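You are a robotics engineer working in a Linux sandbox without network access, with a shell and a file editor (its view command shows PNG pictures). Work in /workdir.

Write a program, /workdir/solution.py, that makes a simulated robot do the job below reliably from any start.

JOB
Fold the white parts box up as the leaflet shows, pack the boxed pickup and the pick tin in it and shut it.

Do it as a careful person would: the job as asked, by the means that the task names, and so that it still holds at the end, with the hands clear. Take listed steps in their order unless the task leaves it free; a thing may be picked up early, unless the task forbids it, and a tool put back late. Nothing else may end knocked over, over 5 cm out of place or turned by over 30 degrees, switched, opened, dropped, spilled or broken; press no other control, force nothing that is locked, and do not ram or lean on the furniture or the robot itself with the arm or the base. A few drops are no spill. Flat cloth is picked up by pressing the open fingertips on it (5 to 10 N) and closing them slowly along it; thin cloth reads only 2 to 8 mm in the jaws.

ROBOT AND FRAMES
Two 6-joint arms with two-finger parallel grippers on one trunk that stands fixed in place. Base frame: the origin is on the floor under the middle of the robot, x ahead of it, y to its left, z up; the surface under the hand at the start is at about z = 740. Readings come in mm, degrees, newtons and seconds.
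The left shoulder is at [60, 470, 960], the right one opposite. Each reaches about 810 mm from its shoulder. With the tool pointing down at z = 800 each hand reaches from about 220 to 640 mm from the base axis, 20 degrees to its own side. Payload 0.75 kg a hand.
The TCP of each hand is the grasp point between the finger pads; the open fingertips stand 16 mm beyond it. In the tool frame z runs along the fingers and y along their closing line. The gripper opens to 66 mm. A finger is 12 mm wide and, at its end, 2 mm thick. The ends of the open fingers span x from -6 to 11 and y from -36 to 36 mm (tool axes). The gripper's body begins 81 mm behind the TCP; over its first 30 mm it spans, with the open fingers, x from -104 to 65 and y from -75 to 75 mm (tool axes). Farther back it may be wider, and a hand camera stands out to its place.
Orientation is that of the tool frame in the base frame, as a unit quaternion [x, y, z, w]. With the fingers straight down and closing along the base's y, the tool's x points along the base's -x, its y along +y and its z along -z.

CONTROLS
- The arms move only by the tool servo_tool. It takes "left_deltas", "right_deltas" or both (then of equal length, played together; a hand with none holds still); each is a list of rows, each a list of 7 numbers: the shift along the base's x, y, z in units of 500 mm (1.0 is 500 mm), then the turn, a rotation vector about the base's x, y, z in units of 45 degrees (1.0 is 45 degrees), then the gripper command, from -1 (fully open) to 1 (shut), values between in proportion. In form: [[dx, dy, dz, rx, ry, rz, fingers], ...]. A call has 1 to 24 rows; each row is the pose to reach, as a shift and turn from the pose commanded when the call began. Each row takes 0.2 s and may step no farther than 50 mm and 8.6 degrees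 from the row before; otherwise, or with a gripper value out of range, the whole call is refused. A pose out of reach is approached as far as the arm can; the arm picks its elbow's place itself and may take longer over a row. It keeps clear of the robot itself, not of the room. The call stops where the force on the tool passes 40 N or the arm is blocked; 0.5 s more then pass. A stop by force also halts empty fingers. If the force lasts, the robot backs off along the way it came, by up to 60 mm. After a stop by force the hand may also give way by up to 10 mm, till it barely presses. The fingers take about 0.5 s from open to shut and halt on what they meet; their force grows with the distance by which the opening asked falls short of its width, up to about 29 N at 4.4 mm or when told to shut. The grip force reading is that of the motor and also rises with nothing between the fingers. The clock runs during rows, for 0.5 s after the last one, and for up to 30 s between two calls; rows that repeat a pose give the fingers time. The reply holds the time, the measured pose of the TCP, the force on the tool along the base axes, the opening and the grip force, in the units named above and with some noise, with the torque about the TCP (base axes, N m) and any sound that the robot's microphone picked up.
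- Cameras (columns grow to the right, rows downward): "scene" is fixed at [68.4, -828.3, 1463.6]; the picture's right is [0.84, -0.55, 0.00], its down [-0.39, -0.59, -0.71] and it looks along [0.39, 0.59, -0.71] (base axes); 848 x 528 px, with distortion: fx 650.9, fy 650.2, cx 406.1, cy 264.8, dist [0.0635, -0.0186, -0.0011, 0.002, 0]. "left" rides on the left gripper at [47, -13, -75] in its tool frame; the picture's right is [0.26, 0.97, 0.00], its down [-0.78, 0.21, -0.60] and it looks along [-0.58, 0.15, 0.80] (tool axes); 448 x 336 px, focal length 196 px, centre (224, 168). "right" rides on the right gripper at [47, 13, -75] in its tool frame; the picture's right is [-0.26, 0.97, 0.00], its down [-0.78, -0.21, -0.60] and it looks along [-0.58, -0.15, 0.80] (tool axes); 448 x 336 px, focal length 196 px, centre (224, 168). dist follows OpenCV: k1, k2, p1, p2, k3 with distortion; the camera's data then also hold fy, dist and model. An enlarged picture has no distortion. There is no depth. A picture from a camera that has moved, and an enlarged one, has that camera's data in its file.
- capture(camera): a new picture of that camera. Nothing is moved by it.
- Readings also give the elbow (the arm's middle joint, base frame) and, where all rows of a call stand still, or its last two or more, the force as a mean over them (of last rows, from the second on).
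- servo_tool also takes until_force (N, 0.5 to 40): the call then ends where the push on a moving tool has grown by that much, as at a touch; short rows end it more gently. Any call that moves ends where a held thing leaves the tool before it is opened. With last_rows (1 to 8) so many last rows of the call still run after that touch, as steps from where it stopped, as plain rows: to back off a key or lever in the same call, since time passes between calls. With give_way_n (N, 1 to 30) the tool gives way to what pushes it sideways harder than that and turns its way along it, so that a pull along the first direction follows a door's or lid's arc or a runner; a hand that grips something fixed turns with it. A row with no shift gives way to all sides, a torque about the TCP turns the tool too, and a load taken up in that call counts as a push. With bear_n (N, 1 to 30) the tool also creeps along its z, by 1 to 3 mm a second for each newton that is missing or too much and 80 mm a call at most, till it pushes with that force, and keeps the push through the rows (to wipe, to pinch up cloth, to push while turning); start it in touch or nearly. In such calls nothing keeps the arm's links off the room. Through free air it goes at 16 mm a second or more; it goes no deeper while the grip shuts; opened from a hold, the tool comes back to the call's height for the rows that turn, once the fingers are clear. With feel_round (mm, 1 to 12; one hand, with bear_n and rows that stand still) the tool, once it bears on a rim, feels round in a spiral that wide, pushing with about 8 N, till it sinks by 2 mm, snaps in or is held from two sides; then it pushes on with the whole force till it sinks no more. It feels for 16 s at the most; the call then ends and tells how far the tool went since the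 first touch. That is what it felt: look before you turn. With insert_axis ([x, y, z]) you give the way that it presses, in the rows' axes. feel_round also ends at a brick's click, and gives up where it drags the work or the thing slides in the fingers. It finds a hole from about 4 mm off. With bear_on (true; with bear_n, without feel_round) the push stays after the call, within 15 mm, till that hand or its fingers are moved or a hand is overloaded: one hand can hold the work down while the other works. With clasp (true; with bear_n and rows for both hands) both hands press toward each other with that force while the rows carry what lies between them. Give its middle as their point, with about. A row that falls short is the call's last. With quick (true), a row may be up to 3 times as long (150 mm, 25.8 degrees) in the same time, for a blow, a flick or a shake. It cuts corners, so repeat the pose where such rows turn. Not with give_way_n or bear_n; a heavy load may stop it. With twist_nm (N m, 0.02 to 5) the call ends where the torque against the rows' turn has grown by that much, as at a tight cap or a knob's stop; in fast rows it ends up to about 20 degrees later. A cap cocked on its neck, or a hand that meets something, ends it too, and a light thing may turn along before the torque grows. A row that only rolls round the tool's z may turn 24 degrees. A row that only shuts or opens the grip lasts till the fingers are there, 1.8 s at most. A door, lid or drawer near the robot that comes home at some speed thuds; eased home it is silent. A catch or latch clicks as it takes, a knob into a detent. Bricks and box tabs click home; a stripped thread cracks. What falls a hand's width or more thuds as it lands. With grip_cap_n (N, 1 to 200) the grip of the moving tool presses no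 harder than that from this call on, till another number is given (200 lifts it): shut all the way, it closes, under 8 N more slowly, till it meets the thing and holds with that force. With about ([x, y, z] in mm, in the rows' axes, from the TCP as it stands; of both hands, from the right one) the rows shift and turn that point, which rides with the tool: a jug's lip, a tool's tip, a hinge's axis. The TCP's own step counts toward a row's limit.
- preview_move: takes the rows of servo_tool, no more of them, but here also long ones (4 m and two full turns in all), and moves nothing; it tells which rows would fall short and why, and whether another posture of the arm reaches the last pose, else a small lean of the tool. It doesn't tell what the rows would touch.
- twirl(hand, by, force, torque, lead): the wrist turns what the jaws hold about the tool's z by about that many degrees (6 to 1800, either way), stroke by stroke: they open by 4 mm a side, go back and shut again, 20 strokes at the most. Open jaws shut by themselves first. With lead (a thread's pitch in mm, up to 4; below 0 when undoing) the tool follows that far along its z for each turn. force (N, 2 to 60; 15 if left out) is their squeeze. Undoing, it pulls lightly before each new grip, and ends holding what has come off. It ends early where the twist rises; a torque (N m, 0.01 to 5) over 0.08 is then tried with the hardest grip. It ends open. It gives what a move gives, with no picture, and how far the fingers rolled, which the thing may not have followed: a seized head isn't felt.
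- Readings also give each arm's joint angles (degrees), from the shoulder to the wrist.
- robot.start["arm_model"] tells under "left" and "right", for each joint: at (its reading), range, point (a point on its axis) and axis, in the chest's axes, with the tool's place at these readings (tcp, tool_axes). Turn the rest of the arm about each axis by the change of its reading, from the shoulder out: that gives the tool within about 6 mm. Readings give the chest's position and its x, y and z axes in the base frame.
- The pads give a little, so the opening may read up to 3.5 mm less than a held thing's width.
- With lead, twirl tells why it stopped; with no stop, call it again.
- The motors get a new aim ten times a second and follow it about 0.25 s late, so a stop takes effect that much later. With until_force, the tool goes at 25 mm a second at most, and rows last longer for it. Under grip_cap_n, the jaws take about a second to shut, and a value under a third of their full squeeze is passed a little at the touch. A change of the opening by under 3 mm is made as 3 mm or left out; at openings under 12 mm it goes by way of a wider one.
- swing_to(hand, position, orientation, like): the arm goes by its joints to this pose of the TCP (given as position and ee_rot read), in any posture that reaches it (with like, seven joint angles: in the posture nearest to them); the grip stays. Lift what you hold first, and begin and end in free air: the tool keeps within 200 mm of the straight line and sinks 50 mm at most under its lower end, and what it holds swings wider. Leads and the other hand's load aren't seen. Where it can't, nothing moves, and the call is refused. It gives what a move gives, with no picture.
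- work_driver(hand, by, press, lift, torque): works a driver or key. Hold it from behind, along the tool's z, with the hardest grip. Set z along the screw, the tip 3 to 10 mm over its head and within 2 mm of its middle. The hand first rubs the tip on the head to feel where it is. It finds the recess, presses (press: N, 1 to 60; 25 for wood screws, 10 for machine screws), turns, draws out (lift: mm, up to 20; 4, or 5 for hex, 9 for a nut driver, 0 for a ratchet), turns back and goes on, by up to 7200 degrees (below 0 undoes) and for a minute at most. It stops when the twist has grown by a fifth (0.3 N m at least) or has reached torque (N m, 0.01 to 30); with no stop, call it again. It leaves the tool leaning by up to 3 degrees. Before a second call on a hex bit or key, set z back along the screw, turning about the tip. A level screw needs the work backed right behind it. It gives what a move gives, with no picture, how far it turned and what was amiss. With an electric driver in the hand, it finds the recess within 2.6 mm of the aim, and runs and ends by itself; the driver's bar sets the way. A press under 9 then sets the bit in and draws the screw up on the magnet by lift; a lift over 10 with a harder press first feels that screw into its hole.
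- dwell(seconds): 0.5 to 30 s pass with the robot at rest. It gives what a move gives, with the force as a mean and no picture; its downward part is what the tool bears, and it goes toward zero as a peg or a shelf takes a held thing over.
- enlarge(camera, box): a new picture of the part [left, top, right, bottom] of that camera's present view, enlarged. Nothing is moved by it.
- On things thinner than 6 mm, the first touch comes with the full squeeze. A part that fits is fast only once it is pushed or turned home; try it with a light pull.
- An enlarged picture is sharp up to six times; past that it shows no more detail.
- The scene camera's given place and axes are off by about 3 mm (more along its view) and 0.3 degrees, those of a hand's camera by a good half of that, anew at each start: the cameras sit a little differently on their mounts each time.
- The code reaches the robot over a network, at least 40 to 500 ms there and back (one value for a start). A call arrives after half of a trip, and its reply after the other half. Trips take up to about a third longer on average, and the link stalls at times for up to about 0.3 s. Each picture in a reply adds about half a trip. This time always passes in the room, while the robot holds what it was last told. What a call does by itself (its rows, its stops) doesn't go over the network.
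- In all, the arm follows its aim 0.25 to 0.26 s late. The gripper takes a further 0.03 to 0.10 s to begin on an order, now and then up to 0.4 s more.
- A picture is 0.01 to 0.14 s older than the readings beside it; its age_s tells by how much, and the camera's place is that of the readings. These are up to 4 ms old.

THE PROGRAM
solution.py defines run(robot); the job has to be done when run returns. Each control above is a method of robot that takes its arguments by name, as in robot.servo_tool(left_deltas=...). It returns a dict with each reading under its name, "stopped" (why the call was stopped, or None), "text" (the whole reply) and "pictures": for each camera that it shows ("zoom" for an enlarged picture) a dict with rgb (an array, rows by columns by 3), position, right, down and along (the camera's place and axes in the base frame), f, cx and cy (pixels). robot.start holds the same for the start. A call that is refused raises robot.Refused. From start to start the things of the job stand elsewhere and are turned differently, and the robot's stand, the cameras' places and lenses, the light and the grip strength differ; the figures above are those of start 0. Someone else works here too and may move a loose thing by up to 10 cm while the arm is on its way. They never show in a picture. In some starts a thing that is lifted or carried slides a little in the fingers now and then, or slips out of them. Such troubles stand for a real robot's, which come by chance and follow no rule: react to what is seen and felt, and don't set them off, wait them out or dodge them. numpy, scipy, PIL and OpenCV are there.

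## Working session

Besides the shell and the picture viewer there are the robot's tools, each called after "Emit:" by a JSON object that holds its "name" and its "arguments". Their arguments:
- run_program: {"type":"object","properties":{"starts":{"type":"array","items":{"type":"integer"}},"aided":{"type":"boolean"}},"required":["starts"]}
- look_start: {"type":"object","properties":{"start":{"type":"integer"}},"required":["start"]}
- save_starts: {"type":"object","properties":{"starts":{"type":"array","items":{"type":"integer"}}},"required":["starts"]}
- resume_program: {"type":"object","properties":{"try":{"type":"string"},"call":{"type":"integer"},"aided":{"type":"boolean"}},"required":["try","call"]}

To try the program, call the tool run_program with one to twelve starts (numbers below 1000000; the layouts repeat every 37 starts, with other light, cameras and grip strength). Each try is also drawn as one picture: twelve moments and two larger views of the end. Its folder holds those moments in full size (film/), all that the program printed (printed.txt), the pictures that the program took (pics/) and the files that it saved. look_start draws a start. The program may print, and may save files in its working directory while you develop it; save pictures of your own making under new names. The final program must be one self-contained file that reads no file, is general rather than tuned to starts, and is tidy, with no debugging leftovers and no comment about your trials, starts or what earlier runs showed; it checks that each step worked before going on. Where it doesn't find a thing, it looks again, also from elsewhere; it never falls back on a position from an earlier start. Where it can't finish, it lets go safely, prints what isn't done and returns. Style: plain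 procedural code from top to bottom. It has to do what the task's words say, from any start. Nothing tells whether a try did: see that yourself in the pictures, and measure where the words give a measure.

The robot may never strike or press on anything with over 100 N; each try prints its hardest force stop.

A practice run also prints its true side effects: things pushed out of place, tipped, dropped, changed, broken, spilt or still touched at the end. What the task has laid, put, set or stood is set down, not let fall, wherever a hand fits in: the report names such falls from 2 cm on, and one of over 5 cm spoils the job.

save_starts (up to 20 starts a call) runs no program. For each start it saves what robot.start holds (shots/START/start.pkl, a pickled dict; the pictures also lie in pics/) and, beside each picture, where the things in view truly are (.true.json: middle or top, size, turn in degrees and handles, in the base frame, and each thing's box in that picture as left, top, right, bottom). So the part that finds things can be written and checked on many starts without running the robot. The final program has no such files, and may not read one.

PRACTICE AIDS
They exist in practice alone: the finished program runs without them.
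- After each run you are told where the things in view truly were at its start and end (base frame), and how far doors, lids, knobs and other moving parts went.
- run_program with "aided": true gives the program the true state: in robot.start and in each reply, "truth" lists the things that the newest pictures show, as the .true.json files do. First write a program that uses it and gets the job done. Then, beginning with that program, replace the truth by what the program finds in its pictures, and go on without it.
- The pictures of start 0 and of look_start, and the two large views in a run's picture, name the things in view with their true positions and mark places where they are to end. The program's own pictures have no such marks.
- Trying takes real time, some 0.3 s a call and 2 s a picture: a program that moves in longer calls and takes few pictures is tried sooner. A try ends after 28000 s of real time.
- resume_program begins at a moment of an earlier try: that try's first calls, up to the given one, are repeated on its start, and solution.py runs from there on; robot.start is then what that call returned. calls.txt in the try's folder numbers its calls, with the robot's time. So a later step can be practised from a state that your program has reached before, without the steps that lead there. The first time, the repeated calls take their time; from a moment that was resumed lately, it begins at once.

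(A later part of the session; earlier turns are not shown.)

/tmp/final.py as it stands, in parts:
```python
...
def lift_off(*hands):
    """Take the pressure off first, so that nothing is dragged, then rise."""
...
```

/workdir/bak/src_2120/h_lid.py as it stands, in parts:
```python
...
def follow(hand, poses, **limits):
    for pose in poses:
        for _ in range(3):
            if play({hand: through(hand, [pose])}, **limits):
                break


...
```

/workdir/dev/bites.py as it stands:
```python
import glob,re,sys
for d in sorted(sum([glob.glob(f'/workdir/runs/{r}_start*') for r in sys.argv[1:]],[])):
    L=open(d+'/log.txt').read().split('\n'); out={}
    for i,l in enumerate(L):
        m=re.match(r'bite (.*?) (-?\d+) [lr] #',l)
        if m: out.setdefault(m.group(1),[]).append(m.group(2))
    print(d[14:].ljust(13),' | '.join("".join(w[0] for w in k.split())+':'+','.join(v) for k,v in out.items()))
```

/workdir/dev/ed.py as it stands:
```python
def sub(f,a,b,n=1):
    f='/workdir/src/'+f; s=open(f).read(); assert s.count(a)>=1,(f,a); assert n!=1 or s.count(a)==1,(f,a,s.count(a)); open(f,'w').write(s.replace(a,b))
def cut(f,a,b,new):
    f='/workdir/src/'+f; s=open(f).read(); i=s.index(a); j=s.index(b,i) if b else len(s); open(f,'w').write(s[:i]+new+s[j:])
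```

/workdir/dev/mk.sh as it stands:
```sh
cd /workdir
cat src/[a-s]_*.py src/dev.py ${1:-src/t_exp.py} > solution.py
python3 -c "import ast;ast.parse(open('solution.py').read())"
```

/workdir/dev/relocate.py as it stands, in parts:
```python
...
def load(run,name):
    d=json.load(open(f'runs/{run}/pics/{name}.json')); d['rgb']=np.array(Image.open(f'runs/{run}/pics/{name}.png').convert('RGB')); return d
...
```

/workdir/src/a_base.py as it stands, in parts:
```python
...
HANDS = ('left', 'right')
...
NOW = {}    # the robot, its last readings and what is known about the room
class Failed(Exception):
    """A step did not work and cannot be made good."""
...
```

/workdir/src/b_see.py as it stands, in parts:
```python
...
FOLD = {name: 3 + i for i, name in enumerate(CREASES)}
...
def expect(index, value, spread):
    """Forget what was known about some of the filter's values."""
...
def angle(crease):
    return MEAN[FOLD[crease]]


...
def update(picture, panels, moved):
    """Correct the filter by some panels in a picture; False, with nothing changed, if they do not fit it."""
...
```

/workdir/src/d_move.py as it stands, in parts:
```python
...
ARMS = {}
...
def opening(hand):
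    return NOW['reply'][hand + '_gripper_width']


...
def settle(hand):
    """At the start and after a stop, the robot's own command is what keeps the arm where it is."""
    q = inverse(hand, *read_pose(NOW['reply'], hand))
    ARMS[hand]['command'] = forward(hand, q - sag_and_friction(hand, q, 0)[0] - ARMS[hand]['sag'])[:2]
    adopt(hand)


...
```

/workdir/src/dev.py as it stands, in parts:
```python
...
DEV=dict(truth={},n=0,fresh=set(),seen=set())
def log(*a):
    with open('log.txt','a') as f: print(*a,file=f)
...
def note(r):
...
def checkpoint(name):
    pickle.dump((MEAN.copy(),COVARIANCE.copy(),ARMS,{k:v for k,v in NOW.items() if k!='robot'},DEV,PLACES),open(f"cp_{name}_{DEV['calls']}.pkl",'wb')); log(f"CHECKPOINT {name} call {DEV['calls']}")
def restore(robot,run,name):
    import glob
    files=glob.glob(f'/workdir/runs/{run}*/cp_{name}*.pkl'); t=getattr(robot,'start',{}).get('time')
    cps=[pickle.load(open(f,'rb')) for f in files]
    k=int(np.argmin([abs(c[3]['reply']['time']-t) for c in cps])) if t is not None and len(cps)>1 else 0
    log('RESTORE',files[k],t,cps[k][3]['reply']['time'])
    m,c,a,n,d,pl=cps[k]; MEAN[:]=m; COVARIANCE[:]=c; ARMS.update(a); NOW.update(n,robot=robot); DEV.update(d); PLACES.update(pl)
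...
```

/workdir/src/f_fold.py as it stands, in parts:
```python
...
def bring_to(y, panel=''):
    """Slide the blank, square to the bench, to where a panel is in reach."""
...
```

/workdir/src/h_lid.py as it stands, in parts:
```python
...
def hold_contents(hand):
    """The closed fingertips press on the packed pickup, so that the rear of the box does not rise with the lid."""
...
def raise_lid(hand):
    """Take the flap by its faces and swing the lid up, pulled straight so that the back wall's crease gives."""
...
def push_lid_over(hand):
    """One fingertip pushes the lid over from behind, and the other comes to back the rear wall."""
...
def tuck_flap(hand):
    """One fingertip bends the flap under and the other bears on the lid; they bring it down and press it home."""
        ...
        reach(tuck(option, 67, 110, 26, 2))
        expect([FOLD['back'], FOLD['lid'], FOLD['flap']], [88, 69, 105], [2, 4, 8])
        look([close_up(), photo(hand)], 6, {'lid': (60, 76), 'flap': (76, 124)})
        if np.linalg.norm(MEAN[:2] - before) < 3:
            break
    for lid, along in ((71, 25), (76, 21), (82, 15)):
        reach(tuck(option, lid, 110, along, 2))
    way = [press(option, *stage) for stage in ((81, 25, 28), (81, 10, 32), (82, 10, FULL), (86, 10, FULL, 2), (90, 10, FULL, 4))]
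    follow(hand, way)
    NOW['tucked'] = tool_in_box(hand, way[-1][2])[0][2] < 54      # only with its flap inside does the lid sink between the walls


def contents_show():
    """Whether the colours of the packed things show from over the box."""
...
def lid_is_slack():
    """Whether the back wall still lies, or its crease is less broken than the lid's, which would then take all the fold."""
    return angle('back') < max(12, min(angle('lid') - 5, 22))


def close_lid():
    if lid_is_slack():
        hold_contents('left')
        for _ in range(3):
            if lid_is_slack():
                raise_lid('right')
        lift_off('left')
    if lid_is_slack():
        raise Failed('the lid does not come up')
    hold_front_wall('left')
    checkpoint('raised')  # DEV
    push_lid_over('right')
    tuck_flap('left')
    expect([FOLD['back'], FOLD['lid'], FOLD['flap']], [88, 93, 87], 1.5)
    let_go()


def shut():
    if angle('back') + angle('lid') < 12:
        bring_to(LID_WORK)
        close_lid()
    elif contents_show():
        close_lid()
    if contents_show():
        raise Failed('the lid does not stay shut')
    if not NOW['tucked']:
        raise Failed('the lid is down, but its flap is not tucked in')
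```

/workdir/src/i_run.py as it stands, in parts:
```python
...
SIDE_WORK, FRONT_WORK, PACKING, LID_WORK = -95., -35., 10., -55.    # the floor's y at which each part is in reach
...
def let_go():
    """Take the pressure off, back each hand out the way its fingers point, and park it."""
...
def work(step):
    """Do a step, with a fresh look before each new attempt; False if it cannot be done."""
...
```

```bash
cd /workdir; cat src/g_pack.py; python3 dev/bites.py 070 | tail -20
```

```text
# ---------------------------------------------------------------- moving the things to pack

def find_item(item):
    """Look from the scene camera, then from over where the item was last seen, then all over the bench."""
    spots = [PLACES[item][:2]] if item in PLACES else []
    spots += [(x, y) for y in (150, -50, 330) for x in (380, 270, 490)]
    for picture in views(*[('left', x, y) for x, y in spots]):
        if see_item(picture, item):
            return
    raise Failed(f'the {item} is nowhere to be seen')


def grasp(place, lean, gap, up=0.):
    """The left hand's pose for an item at a place; the jaws close across the place's direction."""
    point = in_box([place[0], place[1], place[3] + 12.5 + 4 * abs(sin(lean)) + up])
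    return point, turn(0, 0, place[2] - MEAN[2]) @ turn(0, lean, 0) @ DOWN, tip_of() - [0, 0, 7], gap


def room_round(item, place, points):
    """The least room, from all but the item itself, at some points (along, across, up) of a place."""
    points = np.array(points, float) @ turn(0, 0, place[2]).T + place[[0, 1, 3]]
    room = np.minimum(NOW['room'][cells(points)], card_distance(in_box(points), panel_frames(MEAN[3:17]))).min()
    for other in set(PLACES) - {item}:
        outline = cv2.convexHull(np.float32(item_corners(other, PLACES[other])[:, :2]))
        room = min(room, *(-cv2.pointPolygonTest(outline, tuple(point[:2]), True) for point in points))
    return room


def finger_room(item, place):
    return room_round(item, place, [(0, side * across, up) for side in (1, -1) for across, up in ((37, 18), (45, 30))])


def body_room(item, place):
    outline = np.array(ITEMS[item][3])
    points = outline[::3] if item == 'tin' else outline[0] * list(itertools.product(np.linspace(-1, 1, 7), (-1, 0, 1)))
    return room_round(item, place, [(*at, 24) for at in points] + [(0, 0, 24)])


def carry_height():
    """How high an item is lifted: no higher than the walls need."""
    return 76. if angle('far side') > 5 else 34.


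def ways_to_take(item):
    x, y, spin, level = PLACES[item]
    return [np.array([x, y, yaw, level]) for yaw in (range(0, 360, 20) if item == 'tin' else (spin, spin + 180))]


def plan_carry(item, goals):
    """The lean of the hand, its direction at the item and the place, of some (cost, place), that go best together."""
    takes = [(max(0, 16 - finger_room(item, take)) + abs((take[2] + 230) % 360 - 180) / 90, take) for take in ways_to_take(item)]
    goals = [(cost, place + [0, 0, half, 0]) for cost, place in goals for half in (0, 180)]
    plans = []
    for lean in (0, 12, -12, 24, -24, 36, -36):
        def poses(place):
            return [grasp(place, lean, FULL, up) for up in ((0, carry_height()) if place[3] > BENCH else (0,))]

        (first, take), (second, goal) = easiest('left', takes, poses), easiest('left', goals, poses)
        if min(first, second) > 0:
            plans.append((min(first, second, 14) - abs(lean) / 4 + min(finger_room(item, take), 12), lean, take, goal))
    if not plans:
        raise Failed(f'the {item} is out of reach')
    log(f'  carry {item}', max(plans, key=lambda plan: plan[0]))  # DEV
    return max(plans, key=lambda plan: plan[0])[1:]


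def spot_item(item, place, lean):
    """Look at an item from over a place, and from beside that if it glares or a finger hides it."""
    for offset, up in (((0, 0), 70), ((-30, 25), 90), ((-45, -20), 120)):
        point, R, tip, gap = grasp(place + [*offset, 0, 0], lean, FULL, up)
        fly('left', above('left', point, R, tip, 0), R, tip, gap)
        if see_item(photo('left'), item):
            return
    find_item(item)


def holding(item):
    return ARMS['left']['gap'] == 0 and abs(opening('left') - ITEMS[item][2]) < 5


def stays_at(item, take):
    """Whether an item was last seen at about a place, which is then made exact."""
    shift, spin = PLACES[item] - take, (PLACES[item][2] - take[2] + 90) % 180 - 90
    shift[2] = spin if item == 'pickup' else 0
    take += shift
    return np.linalg.norm(shift) < 16


def pick_up(item, take, lean):
    """Close the jaws on an item, with a last look from close by; False if it is gone from its place."""
    spot_item(item, take, lean)
    if not stays_at(item, take):
        return False
    gap = ITEMS[item][2] + 10 if finger_room(item, take) < 3 or take[3] > BENCH else FULL
    fly('left', *grasp(take, lean, gap, 30), height=60)
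    if see_item(photo('left'), item) and not stays_at(item, take):
        return False
    glide('left', line('left', *grasp(take, lean, gap), pace=7, after=line('left', *grasp(take, lean, gap, 24))))
    play({'left': line('left', *grasp(take, lean, 0), least=7)}, grip_cap_n=20)
    rep(f'took {item}', 'left', grasp(take, lean, 0)[2])  # DEV
    if holding(item):
        glide('left', line('left', *grasp(take, lean, 0, 20), pace=7))
    return holding(item)


def move_over(goal, lean):
    """Lift what the hand holds and carry it, level, to over a place."""
    point, R, tip, _ = grasp(goal, lean, 0, carry_height())
    start, axes = tool_in_box('left', tip)
    plan = line('left', above('left', start, axes, tip, point[2]), axes, tip, 0, pace=15)
    change = solve('left', above('left', point, R, tip, 0), R, tip) - plan[-1][0]
    spin = np.degrees(np.arctan2(axes[:, 1] @ np.cross(R[:, 1], UP), axes[:, 1] @ R[:, 1]))
    spin += 360 * round((change[0] - change[5] - spin) / 360)
    for left in np.linspace(1, 0, 9)[1:]:
        via, turned = point + left * (start - point) * [1, 1, 0], turn(0, 0, -left * spin) @ R
        plan = line('left', above('left', via, turned, tip, 0), turned, tip, 0, pace=22, after=plan)
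    glide('left', plan)


def set_down(item, goal, lean):
    """Lower an item at a place till it bears; False if it is lost on the way or comes down on something."""
    point, R, tip, _ = grasp(goal, lean, 0)
    move_over(goal, lean)
    if goal[3] > BENCH:
        watch('left')
    glide('left', line('left', point + 14 * UP, R, tip, 0, pace=12))
    plan = line('left', point - UP, R, tip, 0, pace=4)
    done = holding(item) and play({'left': line('left', point - UP, R, tip, 0, -2 * UP, after=plan)})
    rep('set', 'left', tip)  # DEV
    if holding(item) and tool_in_box('left', tip)[0][2] > point[2] + 6.5:
        log('  comes down on something')  # DEV
        if goal[3] == BENCH:
            NOW['room'] = np.minimum(NOW['room'], np.linalg.norm(PLAN[..., :2] - goal[:2], axis=2) - 20)
        return False
    return done


def carry(item, places):
    """Take an item from above and set it down at one of some places; False if it moves or slips away."""
    lean, take, goal = plan_carry(item, places(item))
    try:
        done = pick_up(item, take, lean) and set_down(item, goal, lean)
    except Failed as trouble:
        print(f'carrying the {item}: {trouble}')
        log('  carry:', trouble)  # DEV
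        done = False
    if holding(item) and not done:
        set_down(item, take, lean)
    point, R = tool_in_box('left', tip_of())
    play({'left': line('left', point, R, tip_of(), max(opening('left'), ITEMS[item][2] + 9), least=4)})
    play({'left': rise('left', 90)})
    if done:
        spot_item(item, goal, lean)
    else:
        find_item(item)
        find_blank()
    return done


def packed(item):
    corners = in_box(item_corners(item, PLACES[item]))
    return (np.abs(corners[:, 0]) < 76).all() and (np.abs(corners[:, 1] + 8) < 72).all() and angle('front') > 80


def in_the_way(item, place, margin=0.):
    x, y = item_corners(item, place).T[:2] - [[work_x()], [margin]]
    return ((y < 110) & (x < 170 + margin) | (y < 182) & (np.abs(x) < 125 + margin)).any()


def free_places(item):
    """The roomiest places, with a cost, on the bench to the left of the work."""
    places = []
    for x, y, yaw in itertools.product(range(270, 610, 12), range(140, 400, 7), (0, 90)):
        place = np.array([x, y, yaw, BENCH], float)
        if x > NOW['edge'] + 55 and NOW['room'][cells(place)] > 10 and not in_the_way(item, place, 5):
            reach = max(0, np.linalg.norm(place[:2] - SHOULDER['left'][:2]) - 540)
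            room = 2 * min(body_room(item, place), 12) + min(finger_room(item, place), 12)
            places.append((abs(y - 235) / 15 + abs(x - PLACES[item][0]) / 60 + reach / 4 - room, place))
    return sorted(places, key=lambda pair: pair[0])[:30]


def clear_way():
    """Stand the things to pack aside, if they lie where the blank is to be folded."""
    for item in ITEMS:
        find_item(item)
    for _ in range(12):
        blocking = [item for item in ('tin', 'pickup') if in_the_way(item, PLACES[item])]
        if not blocking:
            return
        carry(blocking[0], free_places)
    raise Failed('the things to pack stay in the way')


def places_inside(item):
    """The roomiest places, with a cost, on the box's floor; the pickup goes along one side."""
    origin, axes = box_pose()
    spots = itertools.product((-36, 36), (-8,), (90,))
    if item == 'tin':
        spots = itertools.product((-40, 0, 40), (-42, -25, -8, 10, 26), (0, 90))
    places = [np.r_[(origin + axes @ [u, v, 0])[:2], MEAN[2] + yaw, BENCH + 2 * HALF_CARD] for u, v, yaw in spots]
    return sorted(((-min(body_room(item, place), 16) - min(finger_room(item, place), 16), place) for place in places),
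                  key=lambda pair: pair[0])[:6]


def pack():
    """Set both things in the box. One that is far off is first brought nearer; one that fell in is set down anew."""
    for item in ITEMS:
        find_item(item)
        for _ in range(8):
            if not packed(item):
                find_blank()
                bring_to(PACKING)
                far = np.linalg.norm(PLACES[item][:2] - SHOULDER['left'][:2]) > 620 and PLACES[item][3] == BENCH
                laid = carry(item, free_places if far else places_inside)
                if not laid and packed(item) and max(finger_room(item, take) for take in ways_to_take(item)) > 2:
                    carry(item, places_inside)
        if not packed(item):
            raise Failed(f'the {item} is not in the box')

070_start149  fs:-0,9,19,28 | ns:0,0,19,31 | t:-2,9 | fw:-2,12,36,80 | nw:3,23,52,87 | f:1,25
070_start151  fs:0,13,24,31 | ns:-1,19,32 | t:-2,9 | fw:-3,15,36,52,84 | nw:1,24,57,85 | f:0,23
070_start156  fs:0,6,19,29,56 | ns:0,18,31 | t:-2,11 | fw:-0,15,36,79 | nw:2,2,2,25,55,86 | f:1,22
070_start157  fs:-0,16,28,39 | ns:-1,21,33 | t:-1,8 | fw:-2,16,40,82 | nw:0,25,55,86 | f:0,25
070_start158  fs:0,11,21,33 | ns:0,21,33 | t:-3,10 | fw:-2,20,38,79,90 | nw:2,26,53,80 | f:2,26
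070_start161  fs:-0,17,30,50 | ns:-1,22,35 | t:-2,12 | fw:-3,18,41,81 | nw:-1,27,57,86 | f:0,22,42
```

```bash
cd /workdir; cat > /tmp/e.py <<'EOF'
exec(open('/workdir/dev/ed.py').read())
s=open('/workdir/src/h_lid.py').read()
i=s.index('def close_lid():')
s=s[:i]+'''def close_lid():
    if lid_is_slack():
        hold_contents('left')
        for _ in range(3):
            if lid_is_slack():
                raise_lid('right')
        lift_off('left')
    if lid_is_slack():
        raise Failed('the lid does not come up')
    hold_front_wall('left')
    checkpoint('raised')  # DEV
    NOW['tucked'] = False
    try:
        push_lid_over('right')
        tuck_flap('left')
    except Failed as trouble:
        print(f'closing the lid: {trouble}')
        log('  closing:', trouble)  # DEV
    let_go()


def shut():
    """Close the lid, and see that it does not spring open again."""
    if angle('back') + angle('lid') < 12:
        bring_to(LID_WORK)
    if angle('back') + angle('lid') < 172:
        close_lid()
    if contents_show():
        expect([FOLD['back'], FOLD['lid']], [44, 22], 5)
        raise Failed('the lid does not stay shut')
    if not NOW['tucked']:
        raise Failed('the lid is down, but its flap is not tucked in')
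'''
open('/workdir/src/h_lid.py','w').write(s)
sub('h_lid.py','''    follow(hand, way)
    NOW['tucked']''','''    follow(hand, way)
    expect([FOLD['back'], FOLD['lid'], FOLD['flap']], [88, 93, 87], 1.5)
    NOW['tucked']''')
EOF
python3 /tmp/e.py
cat > src/t_exp.py <<'EOF'
def which():
    import glob
    t=NOW_START['time']
    best=None
    for f in glob.glob('/workdir/runs/070_start*/cp_raised*.pkl'):
        d=abs(pickle.load(open(f,'rb'))[3]['reply']['time']-t)
        if best is None or d<best[0]: best=(d,f.split('/')[3])
    return best[1]
NOW_START={}
def run(robot):
    global hold_front_wall
    NOW_START.update(robot.start)
    restore(robot,which(),'raised'); DEV.update(most=3,fails=0)
    real=hold_front_wall
    def once(hand):
        global hold_front_wall
        hold_front_wall=real
    hold_front_wall=once
    print(work(shut))
EOF
sh dev/mk.sh
```

```text
(no output)
```

Emit:
{"name": "resume_program", "arguments": {"try": "runs/070_start161", "call": 679, "aided": true}}

```text
start 161: the program ran to its end; ended at 1466 s after 46 calls; force stops 0; side effects: none; picture: runs/072_start161/film.png
truly, at the start (base frame, mm): white parts box middle [442.0, -96.0, 741.0], turned -178.0 degrees; boxed pickup middle [490.0, 226.0, 750.0], turned 31.0 degrees; white parts box inside top [442.0, -97.0, 743.0], turned -178.0 degrees; pick tin middle [384.0, 149.0, 749.0], turned 83.0 degrees; green power lead middle [390.0, 371.0, 743.0]; green power plug middle [483.0, 338.0, 745.0], turned -90.0 degrees; white parts box inner wall middle [437.0, 69.0, 741.0], turned to -0.0 degrees (shut 90.0, open 0.0); green power plug middle [483.0, 402.0, 745.0], turned -90.0 degrees; white parts box wall top middle [438.0, 40.0,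 741.0], turned to -0.0 degrees (shut 90.0, open 0.0); white parts box right front ear middle [327.0, 8.0, 741.0], turned to -0.0 degrees (shut 90.0, open 0.0); white parts box right side middle [330.0, -100.0, 741.0], turned to 0.0 degrees (shut 90.0, open 0.0); white parts box front wall middle [439.0, 12.0, 741.0], turned to -0.0 degrees (shut 90.0, open 0.0); red jack plug middle [473.0, 477.0, 747.0], turned -90.0 degrees; white parts box right back ear middle [334.0, -206.0, 741.0], turned to 0.0 degrees (shut 90.0, open 0.0); white parts box left front ear middle [551.0, 16.0, 741.0], turned to -0.0 degrees (shut 90.0, open 0.0); white parts box back wall middle [446.0, -203.0, 741.0], turned to -0.0 degrees (shut 90.0, open 0.0)
truly, at the end (base frame, mm): white parts box middle [398.0, -39.0, 741.0], turned 179.0 degrees; white parts box inside top [398.0, -41.0, 743.0], turned 179.0 degrees; green power lead middle [390.0, 371.0, 743.0]; bush nut middle [341.0, -605.0, 753.0], turned -90.0 degrees; red jack plug middle [473.0, 477.0, 747.0], turned -90.0 degrees; bush nut middle [341.0, -647.0, 753.0], turned -90.0 degrees; green power plug middle [483.0, 402.0, 745.0], turned -90.0 degrees; bush nut middle [341.0, -689.0, 753.0], turned -90.0 degrees; green power plug middle [483.0, 338.0, 745.0], turned -90.0 degrees; peg board middle [324.0, -710.0, 749.0], turned -90.0 degrees; white parts box back wall middle [397.0, -122.0, 767.0], turned to 87.7 degrees (shut 90.0, open 0.0)
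truly, parts that move: white parts box inner wall turns from 90 (shut) to 0 (open) degrees: -0 at the start, -0 to 85.3 on the way, 85.3 at the end; white parts box wall top turns from 90 (shut) to 0 (open) degrees: -0 at the start, -0 to 94.1 on the way, 94 at the end; white parts box right front ear turns from 90 (shut) to 0 (open) degrees: -0 at the start, -0 to -0 on the way, -0 at the end; white parts box right side turns from 90 (shut) to 0 (open) degrees: 0 at the start, 0 to 90.7 on the way, 90.7 at the end; white parts box front wall turns from 90 (shut) to 0 (open) degrees: -0 at the start, -0 to 89.8 on the way, 89.5 at the end; white parts box right back ear turns from 90 (shut) to 0 (open) degrees: 0 at the start, 0 to 91.7 on the way, 89.5 at the end; white parts box left front ear turns from 90 (shut) to 0 (open) degrees: -0 at the start, -0 to -0 on the way, -0 at the end; white parts box back wall turns from 90 (shut) to 0 (open) degrees: -0 at the start, -0 to 90.6 on the way, 87.7 at the end
True
```

```bash
cd /workdir; cut -c1-200 runs/072_start161/log.txt
```

```text
RESTORE /workdir/runs/070_start161/cp_raised_679.pkl 1381.1 1381.1
STEP shut 0
CHECKPOINT raised call 679
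  choose right margin 25 (1, -10)
    . r #682 tip=[  -2.2 -256.5   74.7] miss=[-2.2 -0.7 -1.4] F=[ 3 -1 -2] w=0.0/8.2 | B=27
    . r #683 tip=[  -0.8 -198.9  132.2] miss=[-0.8  1.4  2.5] F=[ 1 -1 -3] w=0.0/8.0 | B=48 L=4
    . r #684 tip=[  -1.5 -149.8  153. ] miss=[-1.5  2.5  2.4] F=[ 1 -1 -3] w=11.1/0.0 | B=63 L=6
    . r #685 tip=[  -1.6 -105.6  140.5] miss=[-1.6  2.   1.9] F=[-3 -2  1] w=41.4/0.1 | B=77 L=8
    . r #686 tip=[ -2.7 -75.7 111.6] miss=[-2.7  1.2 -1.1] F=[-3 -3  1] w=65.9/0.0 | B=90
    . r #687 tip=[  0.7 -61.7  93.6] miss=[ 0.7 -3.2 -0.1] F=[-3 -5  3] w=65.9/0.0 | T=94 L=18 box=396,-33,-1 t0
    . r #688 tip=[  1.5 -56.   85.6] miss=[ 1.5 -2.5  0.5] F=[-3 -5  4] w=62.9/0.1 | L=28
    . r #689 tip=[  1.3 -47.2  78.9] miss=[1.3 0.4 0.2] F=[-1 -2  4] w=60.7/0.8 | L=47
  choose left margin 14 (-1, 10)
  look136 s101/144 l91/94 T=89~2(94) I=91~2(85) L=54~1(48) box=[394.6 -32.8   0.6] off=[-2.4 -1.8  0.6] BAD
    . l #695 tip=[ -3.1  74.2 163.8] miss=[-3.1 -0.1  0. ] F=[-4  3  1] w=45.9/0.1 | I=85 L=48 box=397,-31,0 t0
    . l #696 tip=[ -2.3  62.3 130.6] miss=[-2.3 -0.1 -1.6] F=[-3  4  2] w=45.9/0.0 | P=83
    . l #697 tip=[ -2.2  56.3 124.4] miss=[-2.2 -0.1 -1.3] F=[-4  5  2] w=45.9/0.6 | L=50 P=97
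    . l #698 tip=[ -1.4  48.5 121. ] miss=[-1.4 -0.2 -0.5] F=[-4  5  2] w=45.9/0.4 | P=111
    . l #699 tip=[ -3.3  46.2 119.6] miss=[-3.3 -2.5 -1.9] F=[4 0 2] w=29.6/1.0 | L=52 P=116
    . l #700 tip=[-3.1 52.9 99.8] miss=[-3.1 -5.9  0.6] F=[1 0 2] w=29.2/1.0 | B=87 L=65 P=107 box=397,-36,0 t0
    . l #701 tip=[-3.2 56.3 89.3] miss=[-3.2 -5.8  1.5] F=[1 1 2] w=29.2/0.9 | L=71 P=102
  look137 s59/64 l19/20 s147/157 l36/38 T=89~2(94) I=91~2(85) L=70~1(71) P=102~1(102) box=[393.2 -36.4   0.4] off=[-3.8  0.6  0.4] BAD
    . l #704 tip=[ 0.6 58.2 89.3] miss=[ 0.6 -3.9  1.5] F=[-3  4  3] w=29.2/1.0 | Ebf=89 B=85 box=398,-38,-1 t0
  look138 s61/64 l19/19 s153/159 l39/40 T=89~2(94) I=91~2(85) L=71~1(72) P=103~1(102) box=[394.3 -37.5  -0.2] off=[-3.7  0.5  0.8] BAD
    . l #707 tip=[ 0.3 60.5 80.7] miss=[ 0.3 -3.6  2. ] F=[-4  5  3] w=29.6/1.2 | L=74 P=104
    . l #708 tip=[ 0.3 63.  70.1] miss=[ 0.3 -3.2  0.2] F=[1 1 2] w=24.1/2.4 | L=80 P=107
   STOP stopped in row 3 (left hand): the held thing left the tool; the commanded pose is now the measured one
    . l #710 tip=[-0.8 66.6 60.3] miss=[0. 0. 0.] F=[ 0  2 -2] w=20.4/2.0 | B=87 L=85 P=95 box=398,-40,-1 t0
    . l #711 tip=[-1.9 53.4 73.9] miss=[-1.9  1.  -2.8] F=[-5  3  1] w=26.3/0.6 | P=92
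    . l #712 tip=[-0.7 54.7 72.8] miss=[-0.7  2.2 -3.9] F=[-3  3  1] w=32.6/0.2 | 
    . l #713 tip=[-1.1 53.8 72.6] miss=[-1.1  1.  -1.7] F=[ 5 -6 -3] w=65.9/0.0 | L=87
    . l #714 tip=[-0.8 57.6 59.5] miss=[-0.8  3.6 -5.4] F=[ 1 -2  3] w=65.9/0.1 | L=91 P=88
    . l #715 tip=[-0.9 59.2 48.7] miss=[-0.9  4.8 -6.7] F=[-5  2  6] w=65.9/0.0 | L=95 P=85
  contents [0, 0]
CHECKPOINT shut call 725
```

```bash
cd /workdir; grep -n enlarge runs/070_start156/calls.txt | tail -8; sed -n '932,942p' runs/070_start156/calls.txt
cat > src/t_exp.py <<'EOF'
def run(robot):
    global close_lid
    name='070_start161' if robot.start['time']<1500 else '070_start156'
    restore(robot,name,'raised'); DEV.update(most=3,fails=0)
    NOW['reply']=robot.start; note(robot.start)
    for hand in HANDS:
        ARMS[hand]['gap']=opening(hand); settle(hand)
    expect([FOLD['back'], FOLD['lid']], [90.5, 58], 1.5)
    real=close_lid
    def once():
        global close_lid
        close_lid=real
        let_go()
    close_lid=once
    print(work(shut))
EOF
sh dev/mk.sh
```

```text
898:898 2183.4 s enlarge
917:917 2227.7 s enlarge
939:939 2279.0 s enlarge
946:946 2296.1 s enlarge
963:963 2368.0 s enlarge
970:970 2386.6 s enlarge
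973:973 2393.9 s enlarge
980:980 2412.9 s enlarge
932 2263.8 s servo_tool
933 2265.5 s servo_tool
934 2267.8 s servo_tool
935 2270.0 s servo_tool
936 2271.6 s servo_tool
937 2277.2 s servo_tool
938 2278.7 s servo_tool
939 2279.0 s enlarge
940 2279.4 s capture
941 2281.7 s servo_tool
942 2283.8 s servo_tool
```

Emit:
{"name": "resume_program", "arguments": {"try": "runs/070_start161", "call": 692, "aided": true}}

```text
start 161: the program ran to its end; ended at 1528 s after 62 calls; force stops 0; side effects: none; picture: runs/073_start161/film.png
truly, at the start (base frame, mm): white parts box middle [442.0, -96.0, 741.0], turned -178.0 degrees; boxed pickup middle [490.0, 226.0, 750.0], turned 31.0 degrees; white parts box inside top [442.0, -97.0, 743.0], turned -178.0 degrees; pick tin middle [384.0, 149.0, 749.0], turned 83.0 degrees; green power lead middle [390.0, 371.0, 743.0]; green power plug middle [483.0, 338.0, 745.0], turned -90.0 degrees; white parts box inner wall middle [437.0, 69.0, 741.0], turned to -0.0 degrees (shut 90.0, open 0.0); green power plug middle [483.0, 402.0, 745.0], turned -90.0 degrees; white parts box wall top middle [438.0, 40.0, 741.0], turned to -0.0 degrees (shut 90.0, open 0.0); white parts box right front ear middle [327.0, 8.0, 741.0], turned to -0.0 degrees (shut 90.0, open 0.0); white parts box right side middle [330.0, -100.0, 741.0], turned to 0.0 degrees (shut 90.0, open 0.0); white parts box front wall middle [439.0, 12.0, 741.0], turned to -0.0 degrees (shut 90.0, open 0.0); red jack plug middle [473.0, 477.0, 747.0], turned -90.0 degrees; white parts box right back ear middle [334.0, -206.0, 741.0], turned to 0.0 degrees (shut 90.0, open 0.0); white parts box left front ear middle [551.0, 16.0, 741.0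], turned to -0.0 degrees (shut 90.0, open 0.0); white parts box back wall middle [446.0, -203.0, 741.0], turned to -0.0 degrees (shut 90.0, open 0.0)
truly, at the end (base frame, mm): white parts box middle [388.0, 42.0, 741.0], turned -179.0 degrees; white parts box inside top [388.0, 41.0, 743.0], turned -179.0 degrees; bush nut middle [341.0, -605.0, 753.0], turned -90.0 degrees; green power lead middle [390.0, 371.0, 743.0]; red jack plug middle [473.0, 477.0, 747.0], turned -90.0 degrees; bush nut middle [341.0, -647.0, 753.0], turned -90.0 degrees; green power plug middle [483.0, 402.0, 745.0], turned -90.0 degrees; bush nut middle [341.0, -689.0, 753.0], turned -90.0 degrees; green power plug middle [483.0, 338.0, 745.0], turned -90.0 degrees; peg board middle [324.0, -710.0, 749.0], turned -90.0 degrees; white parts box wall top middle [386.0, 121.0, 792.0], turned to 91.4 degrees (shut 90.0, open 0.0); white parts box front wall middle [386.0, 124.0, 767.0], turned to 89.5 degrees (shut 90.0, open 0.0); white parts box inner wall middle [386.0, 117.0, 767.0], turned to 87.8 degrees (shut 90.0, open 0.0); white parts box lid flap middle [386.0, 113.0, 765.0], turned to 85.0 degrees (shut 90.0, open 0.0)
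truly, parts that move: white parts box inner wall turns from 90 (shut) to 0 (open) degrees: -0 at the start, -0 to 87.8 on the way, 87.8 at the end; white parts box wall top turns from 90 (shut) to 0 (open) degrees: -0 at the start, -0 to 91.8 on the way, 91.4 at the end; white parts box right front ear turns from 90 (shut) to 0 (open) degrees: -0 at the start, -0 to -0 on the way, -0 at the end; white parts box right side turns from 90 (shut) to 0 (open) degrees: 0 at the start, 0 to 90.7 on the way, 90.7 at the end; white parts box front wall turns from 90 (shut) to 0 (open) degrees: -0 at the start, -0 to 90.5 on the way, 89.5 at the end; white parts box right back ear turns from 90 (shut) to 0 (open) degrees: 0 at the start, 0 to 91.2 on the way, 89.5 at the end; white parts box left front ear turns from 90 (shut) to 0 (open) degrees: -0 at the start, -0 to -0 on the way, -0 at the end; white parts box back wall turns from 90 (shut) to 0 (open) degrees: -0 at the start, -0 to 90.6 on the way, 87.7 at the end
shut: the lid does not stay shut
True
```

Emit:
{"name": "resume_program", "arguments": {"try": "runs/070_start156", "call": 938, "aided": true}}

```text
start 156: the program ran to its end; ended at 2415 s after 62 calls; force stops 1, the hardest at 40 N; side effects: none; picture: runs/074_start156/film.png
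truly, at the start (base frame, mm): white parts box middle [423.0, -282.0, 741.0], turned 169.0 degrees; boxed pickup middle [350.0, 32.0, 750.0], turned 159.0 degrees; white parts box inside top [423.0, -284.0, 743.0], turned 169.0 degrees; pick tin middle [304.0, -63.0, 749.0], turned -84.0 degrees; white parts box right front ear middle [334.0, -155.0, 741.0], turned to -0.0 degrees (shut 90.0, open 0.0); white parts box inner wall middle [455.0, -120.0, 741.0], turned to -0.0 degrees (shut 90.0, open 0.0); white parts box wall top middle [449.0, -148.0, 741.0], turned to -0.0 degrees (shut 90.0, open 0.0); white parts box front wall middle [444.0, -177.0, 741.0], turned to -0.0 degrees (shut 90.0, open 0.0); white parts box right side middle [313.0, -260.0, 741.0], turned to -0.0 degrees (shut 90.0, open 0.0); white parts box back wall middle [403.0, -387.0, 741.0], turned to -0.0 degrees (shut 90.0, open 0.0); white parts box right back ear middle [293.0, -365.0, 741.0], turned to 0.0 degrees (shut 90.0, open 0.0); white parts box lid middle [383.0, -487.0, 741.0], turned to 0.0 degrees (shut 90.0, open 0.0); white parts box right lid wing middle [283.0, -471.0, 741.0], turned to 0.0 degrees (shut 90.0, open 0.0); white parts box left back ear middle [513.0, -408.0, 741.0], turned to 0.0 degrees (shut 90.0, open 0.0); white parts box left lid wing middle [482.0, -510.0, 741.0], turned to 0.0 degrees (shut 90.0, open 0.0); green power plug middle [383.0, 288.0, 745.0], turned -90.0 degrees
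truly, at the end (base frame, mm): white parts box middle [379.0, 22.0, 741.0], turned -171.0 degrees; white parts box inside top [379.0, 20.0, 743.0], turned -171.0 degrees; red jack plug middle [373.0, 427.0, 747.0], turned -90.0 degrees; green power plug middle [383.0, 352.0, 745.0], turned -90.0 degrees; green power lead middle [290.0, 321.0, 743.0]; green power plug middle [383.0, 288.0, 745.0], turned -90.0 degrees; bush nut middle [241.0, -655.0, 753.0], turned -90.0 degrees; bush nut middle [241.0, -697.0, 753.0], turned -90.0 degrees; peg board middle [224.0, -760.0, 749.0], turned -90.0 degrees; bush nut middle [241.0, -739.0, 753.0], turned -90.0 degrees; white parts box wall top middle [367.0, 99.0, 792.0], turned to 94.0 degrees (shut 90.0, open 0.0); white parts box front wall middle [367.0, 103.0, 767.0], turned to 89.5 degrees (shut 90.0, open 0.0); white parts box inner wall middle [368.0, 95.0, 767.0], turned to 85.2 degrees (shut 90.0, open 0.0); white parts box lid flap middle [369.0, 91.0, 768.0], turned to 86.1 degrees (shut 90.0, open 0.0); wiring chart middle [686.0, 600.0, 873.0], turned -90.0 degrees
truly, parts that move: white parts box right front ear turns from 90 (shut) to 0 (open) degrees: -0 at the start, -70.1 to 172 on the way, 89.6 at the end; white parts box inner wall turns from 90 (shut) to 0 (open) degrees: -0 at the start, -0 to 109.3 on the way, 85.2 at the end; white parts box wall top turns from 90 (shut) to 0 (open) degrees: -0 at the start, -0.3 to 97.1 on the way, 94 at the end; white parts box front wall turns from 90 (shut) to 0 (open) degrees: -0 at the start, -0.2 to 90.2 on the way, 89.5 at the end; white parts box right side turns from 90 (shut) to 0 (open) degrees: -0 at the start, -0 to 161 on the way, 91.1 at the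 end; white parts box back wall turns from 90 (shut) to 0 (open) degrees: -0 at the start, -0.5 to 90.7 on the way, 87.6 at the end; white parts box right back ear turns from 90 (shut) to 0 (open) degrees: 0 at the start, -70.3 to 172 on the way, 89.5 at the end; white parts box lid turns from 90 (shut) to 0 (open) degrees: 0 at the start, -0.3 to 93.7 on the way, 93.6 at the end
shut: the lid does not stay shut
True
```

```bash
cd /workdir; cut -c1-200 runs/073_start161/log.txt; cut -c1-200 runs/074_start156/log.txt
```

```text
RESTORE /workdir/runs/070_start161/cp_raised_679.pkl 1412.3 1381.1
STEP shut 0
  contents [2567, 1052]
FAILED the lid does not stay shut 
STEP shut 1
  look137 NOFIT s67/193 B=44~5(35) L=22~5(-0) P=57~1(57) box=[393.7 -41.9   0.4] off=[  4.7 -84.9  -0.6]
  locate scene [(0.86, array([385. ,  43.1,   1.3])), (0.86, array([385. ,  43.1,   1.3])), (0.86, array([385. ,  43.1,   1.3]))]
  look138 s200/213 s357/373 B=37~2(35) L=-4~3(-0) P=77~2(57) box=[384.9  43.1   1.3] off=[-4.1  0.1  0.3] BAD
  look139 s344/373 P=75~1(57) box=[384.7  43.2   1.4] off=[-4.3  0.2  0.4] BAD
  choose left margin 24 
  look140 l266/312  box=[385.3  44.    1.3] off=[-3.7  1.   0.3]
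    . l #696 tip=[-0.7 85.6 47.8] miss=[-0.7  5.1 -6.7] F=[ 0  2 14] w=65.1/0.1 | Ebf=92 B=34 box=389,43,1 t0
CHECKPOINT raised call 696
  choose right margin 25 (1, -10)
    . r #699 tip=[   1.7 -242.7  104.3] miss=[ 1.7 -2.   1.3] F=[-3 -2  2] w=0.0/14.8 | F=90
    . r #700 tip=[   1.2 -201.1  134. ] miss=[ 1.2 -0.8  4.3] F=[ 0 -1 -2] w=0.0/14.7 | B=50
    . r #701 tip=[   0.5 -153.3  152.6] miss=[ 0.5 -1.   2. ] F=[-3 -2  1] w=11.5/0.0 | B=64 L=3
    . r #702 tip=[  -1.  -108.4  139.6] miss=[-1.  -0.8  1.1] F=[-2 -3  1] w=41.4/0.1 | B=78
    . r #703 tip=[  0.7 -78.1 112.9] miss=[ 0.7 -1.3  0.1] F=[-3 -3  2] w=65.9/0.0 | B=90 L=7
    . r #704 tip=[  6.1 -62.2  95.2] miss=[ 6.1 -3.7  1.5] F=[-2 -5  3] w=65.9/0.0 | L=29
    . r #705 tip=[  6.1 -55.9  89.5] miss=[ 6.1 -2.4  4.3] F=[-2 -4  4] w=63.3/0.6 | L=40
    . r #706 tip=[  5.2 -50.2  81.9] miss=[ 5.2 -2.5  3.3] F=[-2 -1  5] w=60.7/0.5 | L=53
  choose left margin 9 (-1, 0)
  look141 s153/191 l27/74 P=74~1(57) box=[384.9  48.1   1.3] off=[-3.1  5.1  0.3] BAD
    . l #712 tip=[ -1.4  81.4 144.3] miss=[-1.4 -0.7 -0.5] F=[-3  2  1] w=45.5/0.2 | F=90 L=54
    . l #713 tip=[ -2.3  61.3 118.6] miss=[-2.3 -1.  -2.3] F=[-3  4  2] w=45.9/0.8 | P=82
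    . l #714 tip=[ -2.6  56.5 115.1] miss=[-2.6 -0.9 -2.3] F=[-3  4  1] w=45.9/1.0 | P=92
    . l #715 tip=[ -1.7  50.9 113.2] miss=[-1.7 -1.  -1.8] F=[-3  5  2] w=45.9/0.5 | P=102
    . l #716 tip=[ -2.3  49.8 114. ] miss=[-2.3 -2.1 -1. ] F=[1 2 2] w=29.6/0.6 | L=56
    . l #717 tip=[-2.8 55.7 99.8] miss=[-2.8 -3.1  0.6] F=[1 2 3] w=29.6/0.7 | B=88 L=65 P=98
    . l #718 tip=[-1.5 58.3 88.8] miss=[-1.5 -3.8  1. ] F=[2 1 3] w=29.6/0.9 | L=70
  look142 s77/95 l14/19 s156/199 l15/44 L=71~1(70) P=92~0(97) box=[384.6  42.5   1.2] off=[-3.4 -0.5  0.2]
    . l #721 tip=[-0.1 61.6 87.2] miss=[-0.1 -0.5 -0.6] F=[-3  5  3] w=29.6/0.6 | Ebf=90 B=85 L=72 P=99
  look143 s69/94 l16/18 s168/194 l25/36 L=72~1(72) P=100~0(99) box=[384.5  42.8   1.3] off=[-3.5 -0.2  0.3]
    . l #724 tip=[-0.4 61.8 80.3] miss=[-0.4 -2.3  1.6] F=[2 1 2] w=29.6/1.0 | L=75 P=101
    . l #725 tip=[-1.1 63.7 71.9] miss=[-1.1 -2.4  2.1] F=[1 1 2] w=26.3/2.7 | L=79
   STOP stopped in row 3 (left hand): the held thing left the tool; the commanded pose is now the measured one
    . l #727 tip=[-1.9 65.9 61.7] miss=[0. 0. 0.] F=[-3  3  1] w=21.5/2.6 | B=87 L=84 P=98 box=387,42,2 t0
    . l #728 tip=[ 4.4 55.9 73.6] miss=[ 4.4  3.4 -3. ] F=[-3  3  0] w=27.8/0.0 | L=86 P=92
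    . l #729 tip=[ 7.5 58.  74.3] miss=[ 7.5  5.5 -2.4] F=[-2  4  0] w=30.7/0.0 | 
    . l #730 tip=[ 7.1 55.2 73. ] miss=[ 7.1  2.4 -1.4] F=[ 5 -4 -1] w=65.9/0.0 | 
    . l #731 tip=[ 5.8 57.9 60.7] miss=[ 5.8  3.9 -4.2] F=[-1 -1  3] w=65.9/0.0 | L=90 P=89
    . l #732 tip=[ 4.8 59.9 50.3] miss=[ 4.8  5.5 -5.1] F=[ 1 -1  4] w=65.9/0.0 | L=94 P=86
  contents [0, 0]
CHECKPOINT shut call 742
RESTORE /workdir/runs/070_start156/cp_raised_925.pkl 2278.7 2246.9
STEP shut 0
  contents [2317, 1085]
FAILED the lid does not stay shut 
STEP shut 1
  look164 NOFIT s29/135 T=88~1(94) I=92~1(85) B=44~5(44) L=22~5(18) P=54~1(54) box=[396.4 -42.6   0.7] off=[ 13.4 -58.6  -7.3]
  locate scene [(0.66, array([386.9,  23.4,   7.4])), (0.66, array([386.9,  23.5,   7.4])), (0.65, array([387.1,  23.5,   7.2]))]
  look165 s90/106 s224/258 T=88~2(94) I=92~1(85) B=44~1(44) L=17~2(18) P=54~3(54) box=[386.9  22.7   8. ] off=[ 3.9  6.7 -0. ] BAD
  look166 s233/266 T=88~2(94) I=93~1(85) box=[387.   21.6   7.8] off=[ 4.   5.6 -0.2] BAD
  choose left margin 18 
  look167 l76/91 T=88~2(94) I=93~1(85) box=[386.1  21.2   8.1] off=[3.1 5.2 0.1] BAD
    . l #943 tip=[-0.3 83.2 51.2] miss=[-0.3  2.7 -3.3] F=[ 0  1 14] w=65.7/0.0 | Ebn=94 F=90 B=44 L=18 box=384,16,8 t0
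CHECKPOINT raised call 943
  choose right margin 25 (1, 0)
    . r #947 tip=[   2.9 -190.4  146.1] miss=[ 2.9  0.1 -0.8] F=[-4 -1  1] w=0.0/23.0 | 
    . r #948 tip=[   2.2 -149.9  150.1] miss=[ 2.2  2.3 -0.4] F=[-4 -2  1] w=10.8/0.1 | B=54 L=20
    . r #949 tip=[   2.  -104.2  139.3] miss=[2.  3.4 0.7] F=[-4 -2  1] w=41.2/0.0 | B=69 L=22
    . r #950 tip=[  2.6 -73.7 112.1] miss=[ 2.6  3.2 -0.7] F=[-4 -2  3] w=66.0/0.0 | B=83 L=25
    . r #951 tip=[  2.9 -54.6  95. ] miss=[2.9 3.9 1.3] F=[-4 -3  3] w=66.0/0.0 | B=91 L=37
    . r #952 tip=[  3.8 -50.2  84. ] miss=[ 3.8  3.3 -1.2] F=[-5 -5  5] w=63.5/1.2 | L=50
    . r #953 tip=[  7.8 -50.3  76.3] miss=[ 7.8 -2.7 -2.3] F=[-4 -6  4] w=61.1/2.0 | L=58
  choose left margin 13 (-1, 10)
  look168 s35/49 l28/72 T=88~2(94) I=93~1(85) box=[380.7  21.4   8.7] off=[ 0.7 -0.6  0.7] BAD
    . l #959 tip=[  2.6  83.1 148.3] miss=[ 2.6 -1.  -0.7] F=[-1  2  1] w=45.9/0.0 | F=90 box=380,22,8 t0
    . l #960 tip=[  1.5  70.4 116.3] miss=[ 1.5  0.1 -1.4] F=[-3  4  2] w=46.2/0.1 | L=61 P=77
    . l #961 tip=[  2.2  62.9 109.9] miss=[ 2.2 -0.6 -1.5] F=[-2  6  3] w=46.2/0.9 | B=86 L=65 P=95
    . l #962 tip=[  5.9  56.7 107. ] miss=[ 5.9  1.8 -0.8] F=[-2  8  3] w=46.5/0.8 | Ebf=93 P=110
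    . l #963 tip=[  3.9  55.6 106.7] miss=[ 3.9  0.6 -1.1] F=[-1  4  2] w=30.1/1.2 | P=113
    . l #964 tip=[  3.   56.6 100.1] miss=[ 3.  -2.2  0.9] F=[2 2 3] w=30.1/0.0 | 
    . l #965 tip=[ 2.2 58.  88.4] miss=[ 2.2 -4.1  0.6] F=[0 0 2] w=28.5/1.6 | Ebf=90 Ebn=90 L=70 P=118
  look169 NOFIT s23/26 l18/18 T=88~2(94) I=93~1(85) L=69~4(70) P=105~8(118) box=[380.7  21.4   8.7] off=[-0.3 -0.6  0.7]
    . l #968 tip=[ 2.4 60.2 80.7] miss=[ 2.4 -3.9  2. ] F=[0 2 4] w=28.5/3.0 | L=73
    . l #969 tip=[ 2.2 62.2 72.8] miss=[ 2.2 -4.   2.9] F=[2 0 2] w=25.7/2.5 | L=77 P=121
   STOP stopped in row 2 (left hand): the held thing left the tool; the commanded pose is now the measured one
   STOP stopped in row 2 (left hand): the held thing left the tool; the commanded pose is now the measured one
    . l #972 tip=[-0.9 64.6 63. ] miss=[0. 0. 0.] F=[0 0 0] w=21.1/3.8 | B=87 L=82 P=128 box=378,22,9 t0
    . l #973 tip=[ 4.4 58.5 70.9] miss=[ 4.4  6.  -5.7] F=[-3  2  1] w=28.8/0.2 | L=86 P=91
    . l #974 tip=[ 9.5 61.2 72.6] miss=[ 9.5  8.7 -4.1] F=[-2  4  0] w=31.6/0.1 | 
    . l #975 tip=[ 8.9 59.1 71. ] miss=[ 8.9  6.2 -3.3] F=[ 3 -6 -1] w=66.0/0.0 | 
    . l #976 tip=[ 8.4 63.1 58.9] miss=[ 8.4  9.2 -6. ] F=[ 0 -1  2] w=66.0/0.0 | L=90 P=90
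    . l #977 tip=[ 8.  64.9 48.5] miss=[ 8.  10.5 -6.9] F=[-1  0  3] w=66.0/0.1 | B=89 L=93 P=87
  contents [0, 0]
CHECKPOINT shut call 988
```

```bash
cd /workdir; cp src/t_full.txt src/t_exp.py; mkdir -p bak; cp -r src bak/src_1100; cat dev/final.py; python3 dev/final.py solution.py; wc solution.py; awk 'length>130' solution.py | wc -l; grep -n "DEV\|log(\|rep(\|keep(\|fine(\|checkpoint\|pickle\|open(" solution.py; python3 - <<'EOF'
import ast,builtins,symtable
src=open('/workdir/solution.py').read(); t=ast.parse(src)
ns={}; exec(src,ns)
def walk(tab):
    for s in tab.get_symbols():
        if s.is_global() and s.is_referenced() and s.get_name() not in ns and not hasattr(builtins,s.get_name()): print('UNDEF',tab.get_name(),s.get_name())
        if tab.get_type()=='function' and s.is_local() and not s.is_referenced() and not s.is_parameter() and s.get_name()!='_' and not any(s.get_name() in [x.get_name() for x in c.get_symbols()] for c in tab.get_children()): print('UNUSED',tab.get_name(),s.get_name())
    for c in tab.get_children(): walk(c)
walk(symtable.symtable(src,'s','exec'))
names=[n.id for n in ast.walk(t) if isinstance(n,ast.Name) and isinstance(n.ctx,ast.Load)]
print([k for k in ns if not k.startswith('__') and k not in names])
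EOF
```

```text
import glob,re,ast,sys
text=''
for f in sorted(glob.glob('/workdir/src/[a-i]_*.py')):
    lines=[l for l in open(f).read().split('\n') if not l.rstrip().endswith('# DEV')]
    text+='\n'.join(lines).strip('\n')+'\n\n\n'
text=text.rstrip('\n')+'\n'
ast.parse(text); open(sys.argv[1] if len(sys.argv)>1 else '/workdir/solution.py','w').write(text); print(len(text.split('\n')),'lines')
2010 lines
 2009 13455 97288 solution.py
2
559:    smooth = np.linalg.norm(np.gradient(np.log(cv2.GaussianBlur(shade, (0, 0), .8))), axis=0) < .035
UNDEF top name
UNDEF top panel
UNDEF top i
UNDEF top a
UNDEF top b
UNDEF top y
UNDEF top z
UNDEF top finger
UNDEF top sideways
UNDEF top crease
UNUSED edges_in_view facing
UNUSED edges_in_view free
UNUSED search place
UNUSED panel_corners origin
UNUSED panel_corners axes
UNUSED map_room labels
UNUSED item_corners height
UNUSED play p0
UNUSED play R0
UNUSED postures axis
UNUSED holds origin
UNUSED holds axes
UNUSED calibrate height
UNUSED calibrate v
UNUSED slide point
UNUSED roll_front front
UNUSED ways_to_take x
UNUSED ways_to_take y
UNUSED ways_to_take level
UNUSED places_inside origin
UNUSED places_inside axes
['run']
```

```bash
cd /workdir; awk 'length>130 {print NR": "length": "$0}' solution.py; cp solution.py bak/final_1100.py
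```

```text
140: 131:                   ('inner', 'inner', (s * 30.3, 192.3), (s * 64.3, 192.3)), ('inner', 'inner', (s * 64.3, 189.3), (s * 81, 189.3))]
1142: 131:     grips = {'left': grip('left', front + [(0, 20), (35, 20)] * empty), 'right': grip('right', [(0, -210), (0, -160), (35, -210)])}
```

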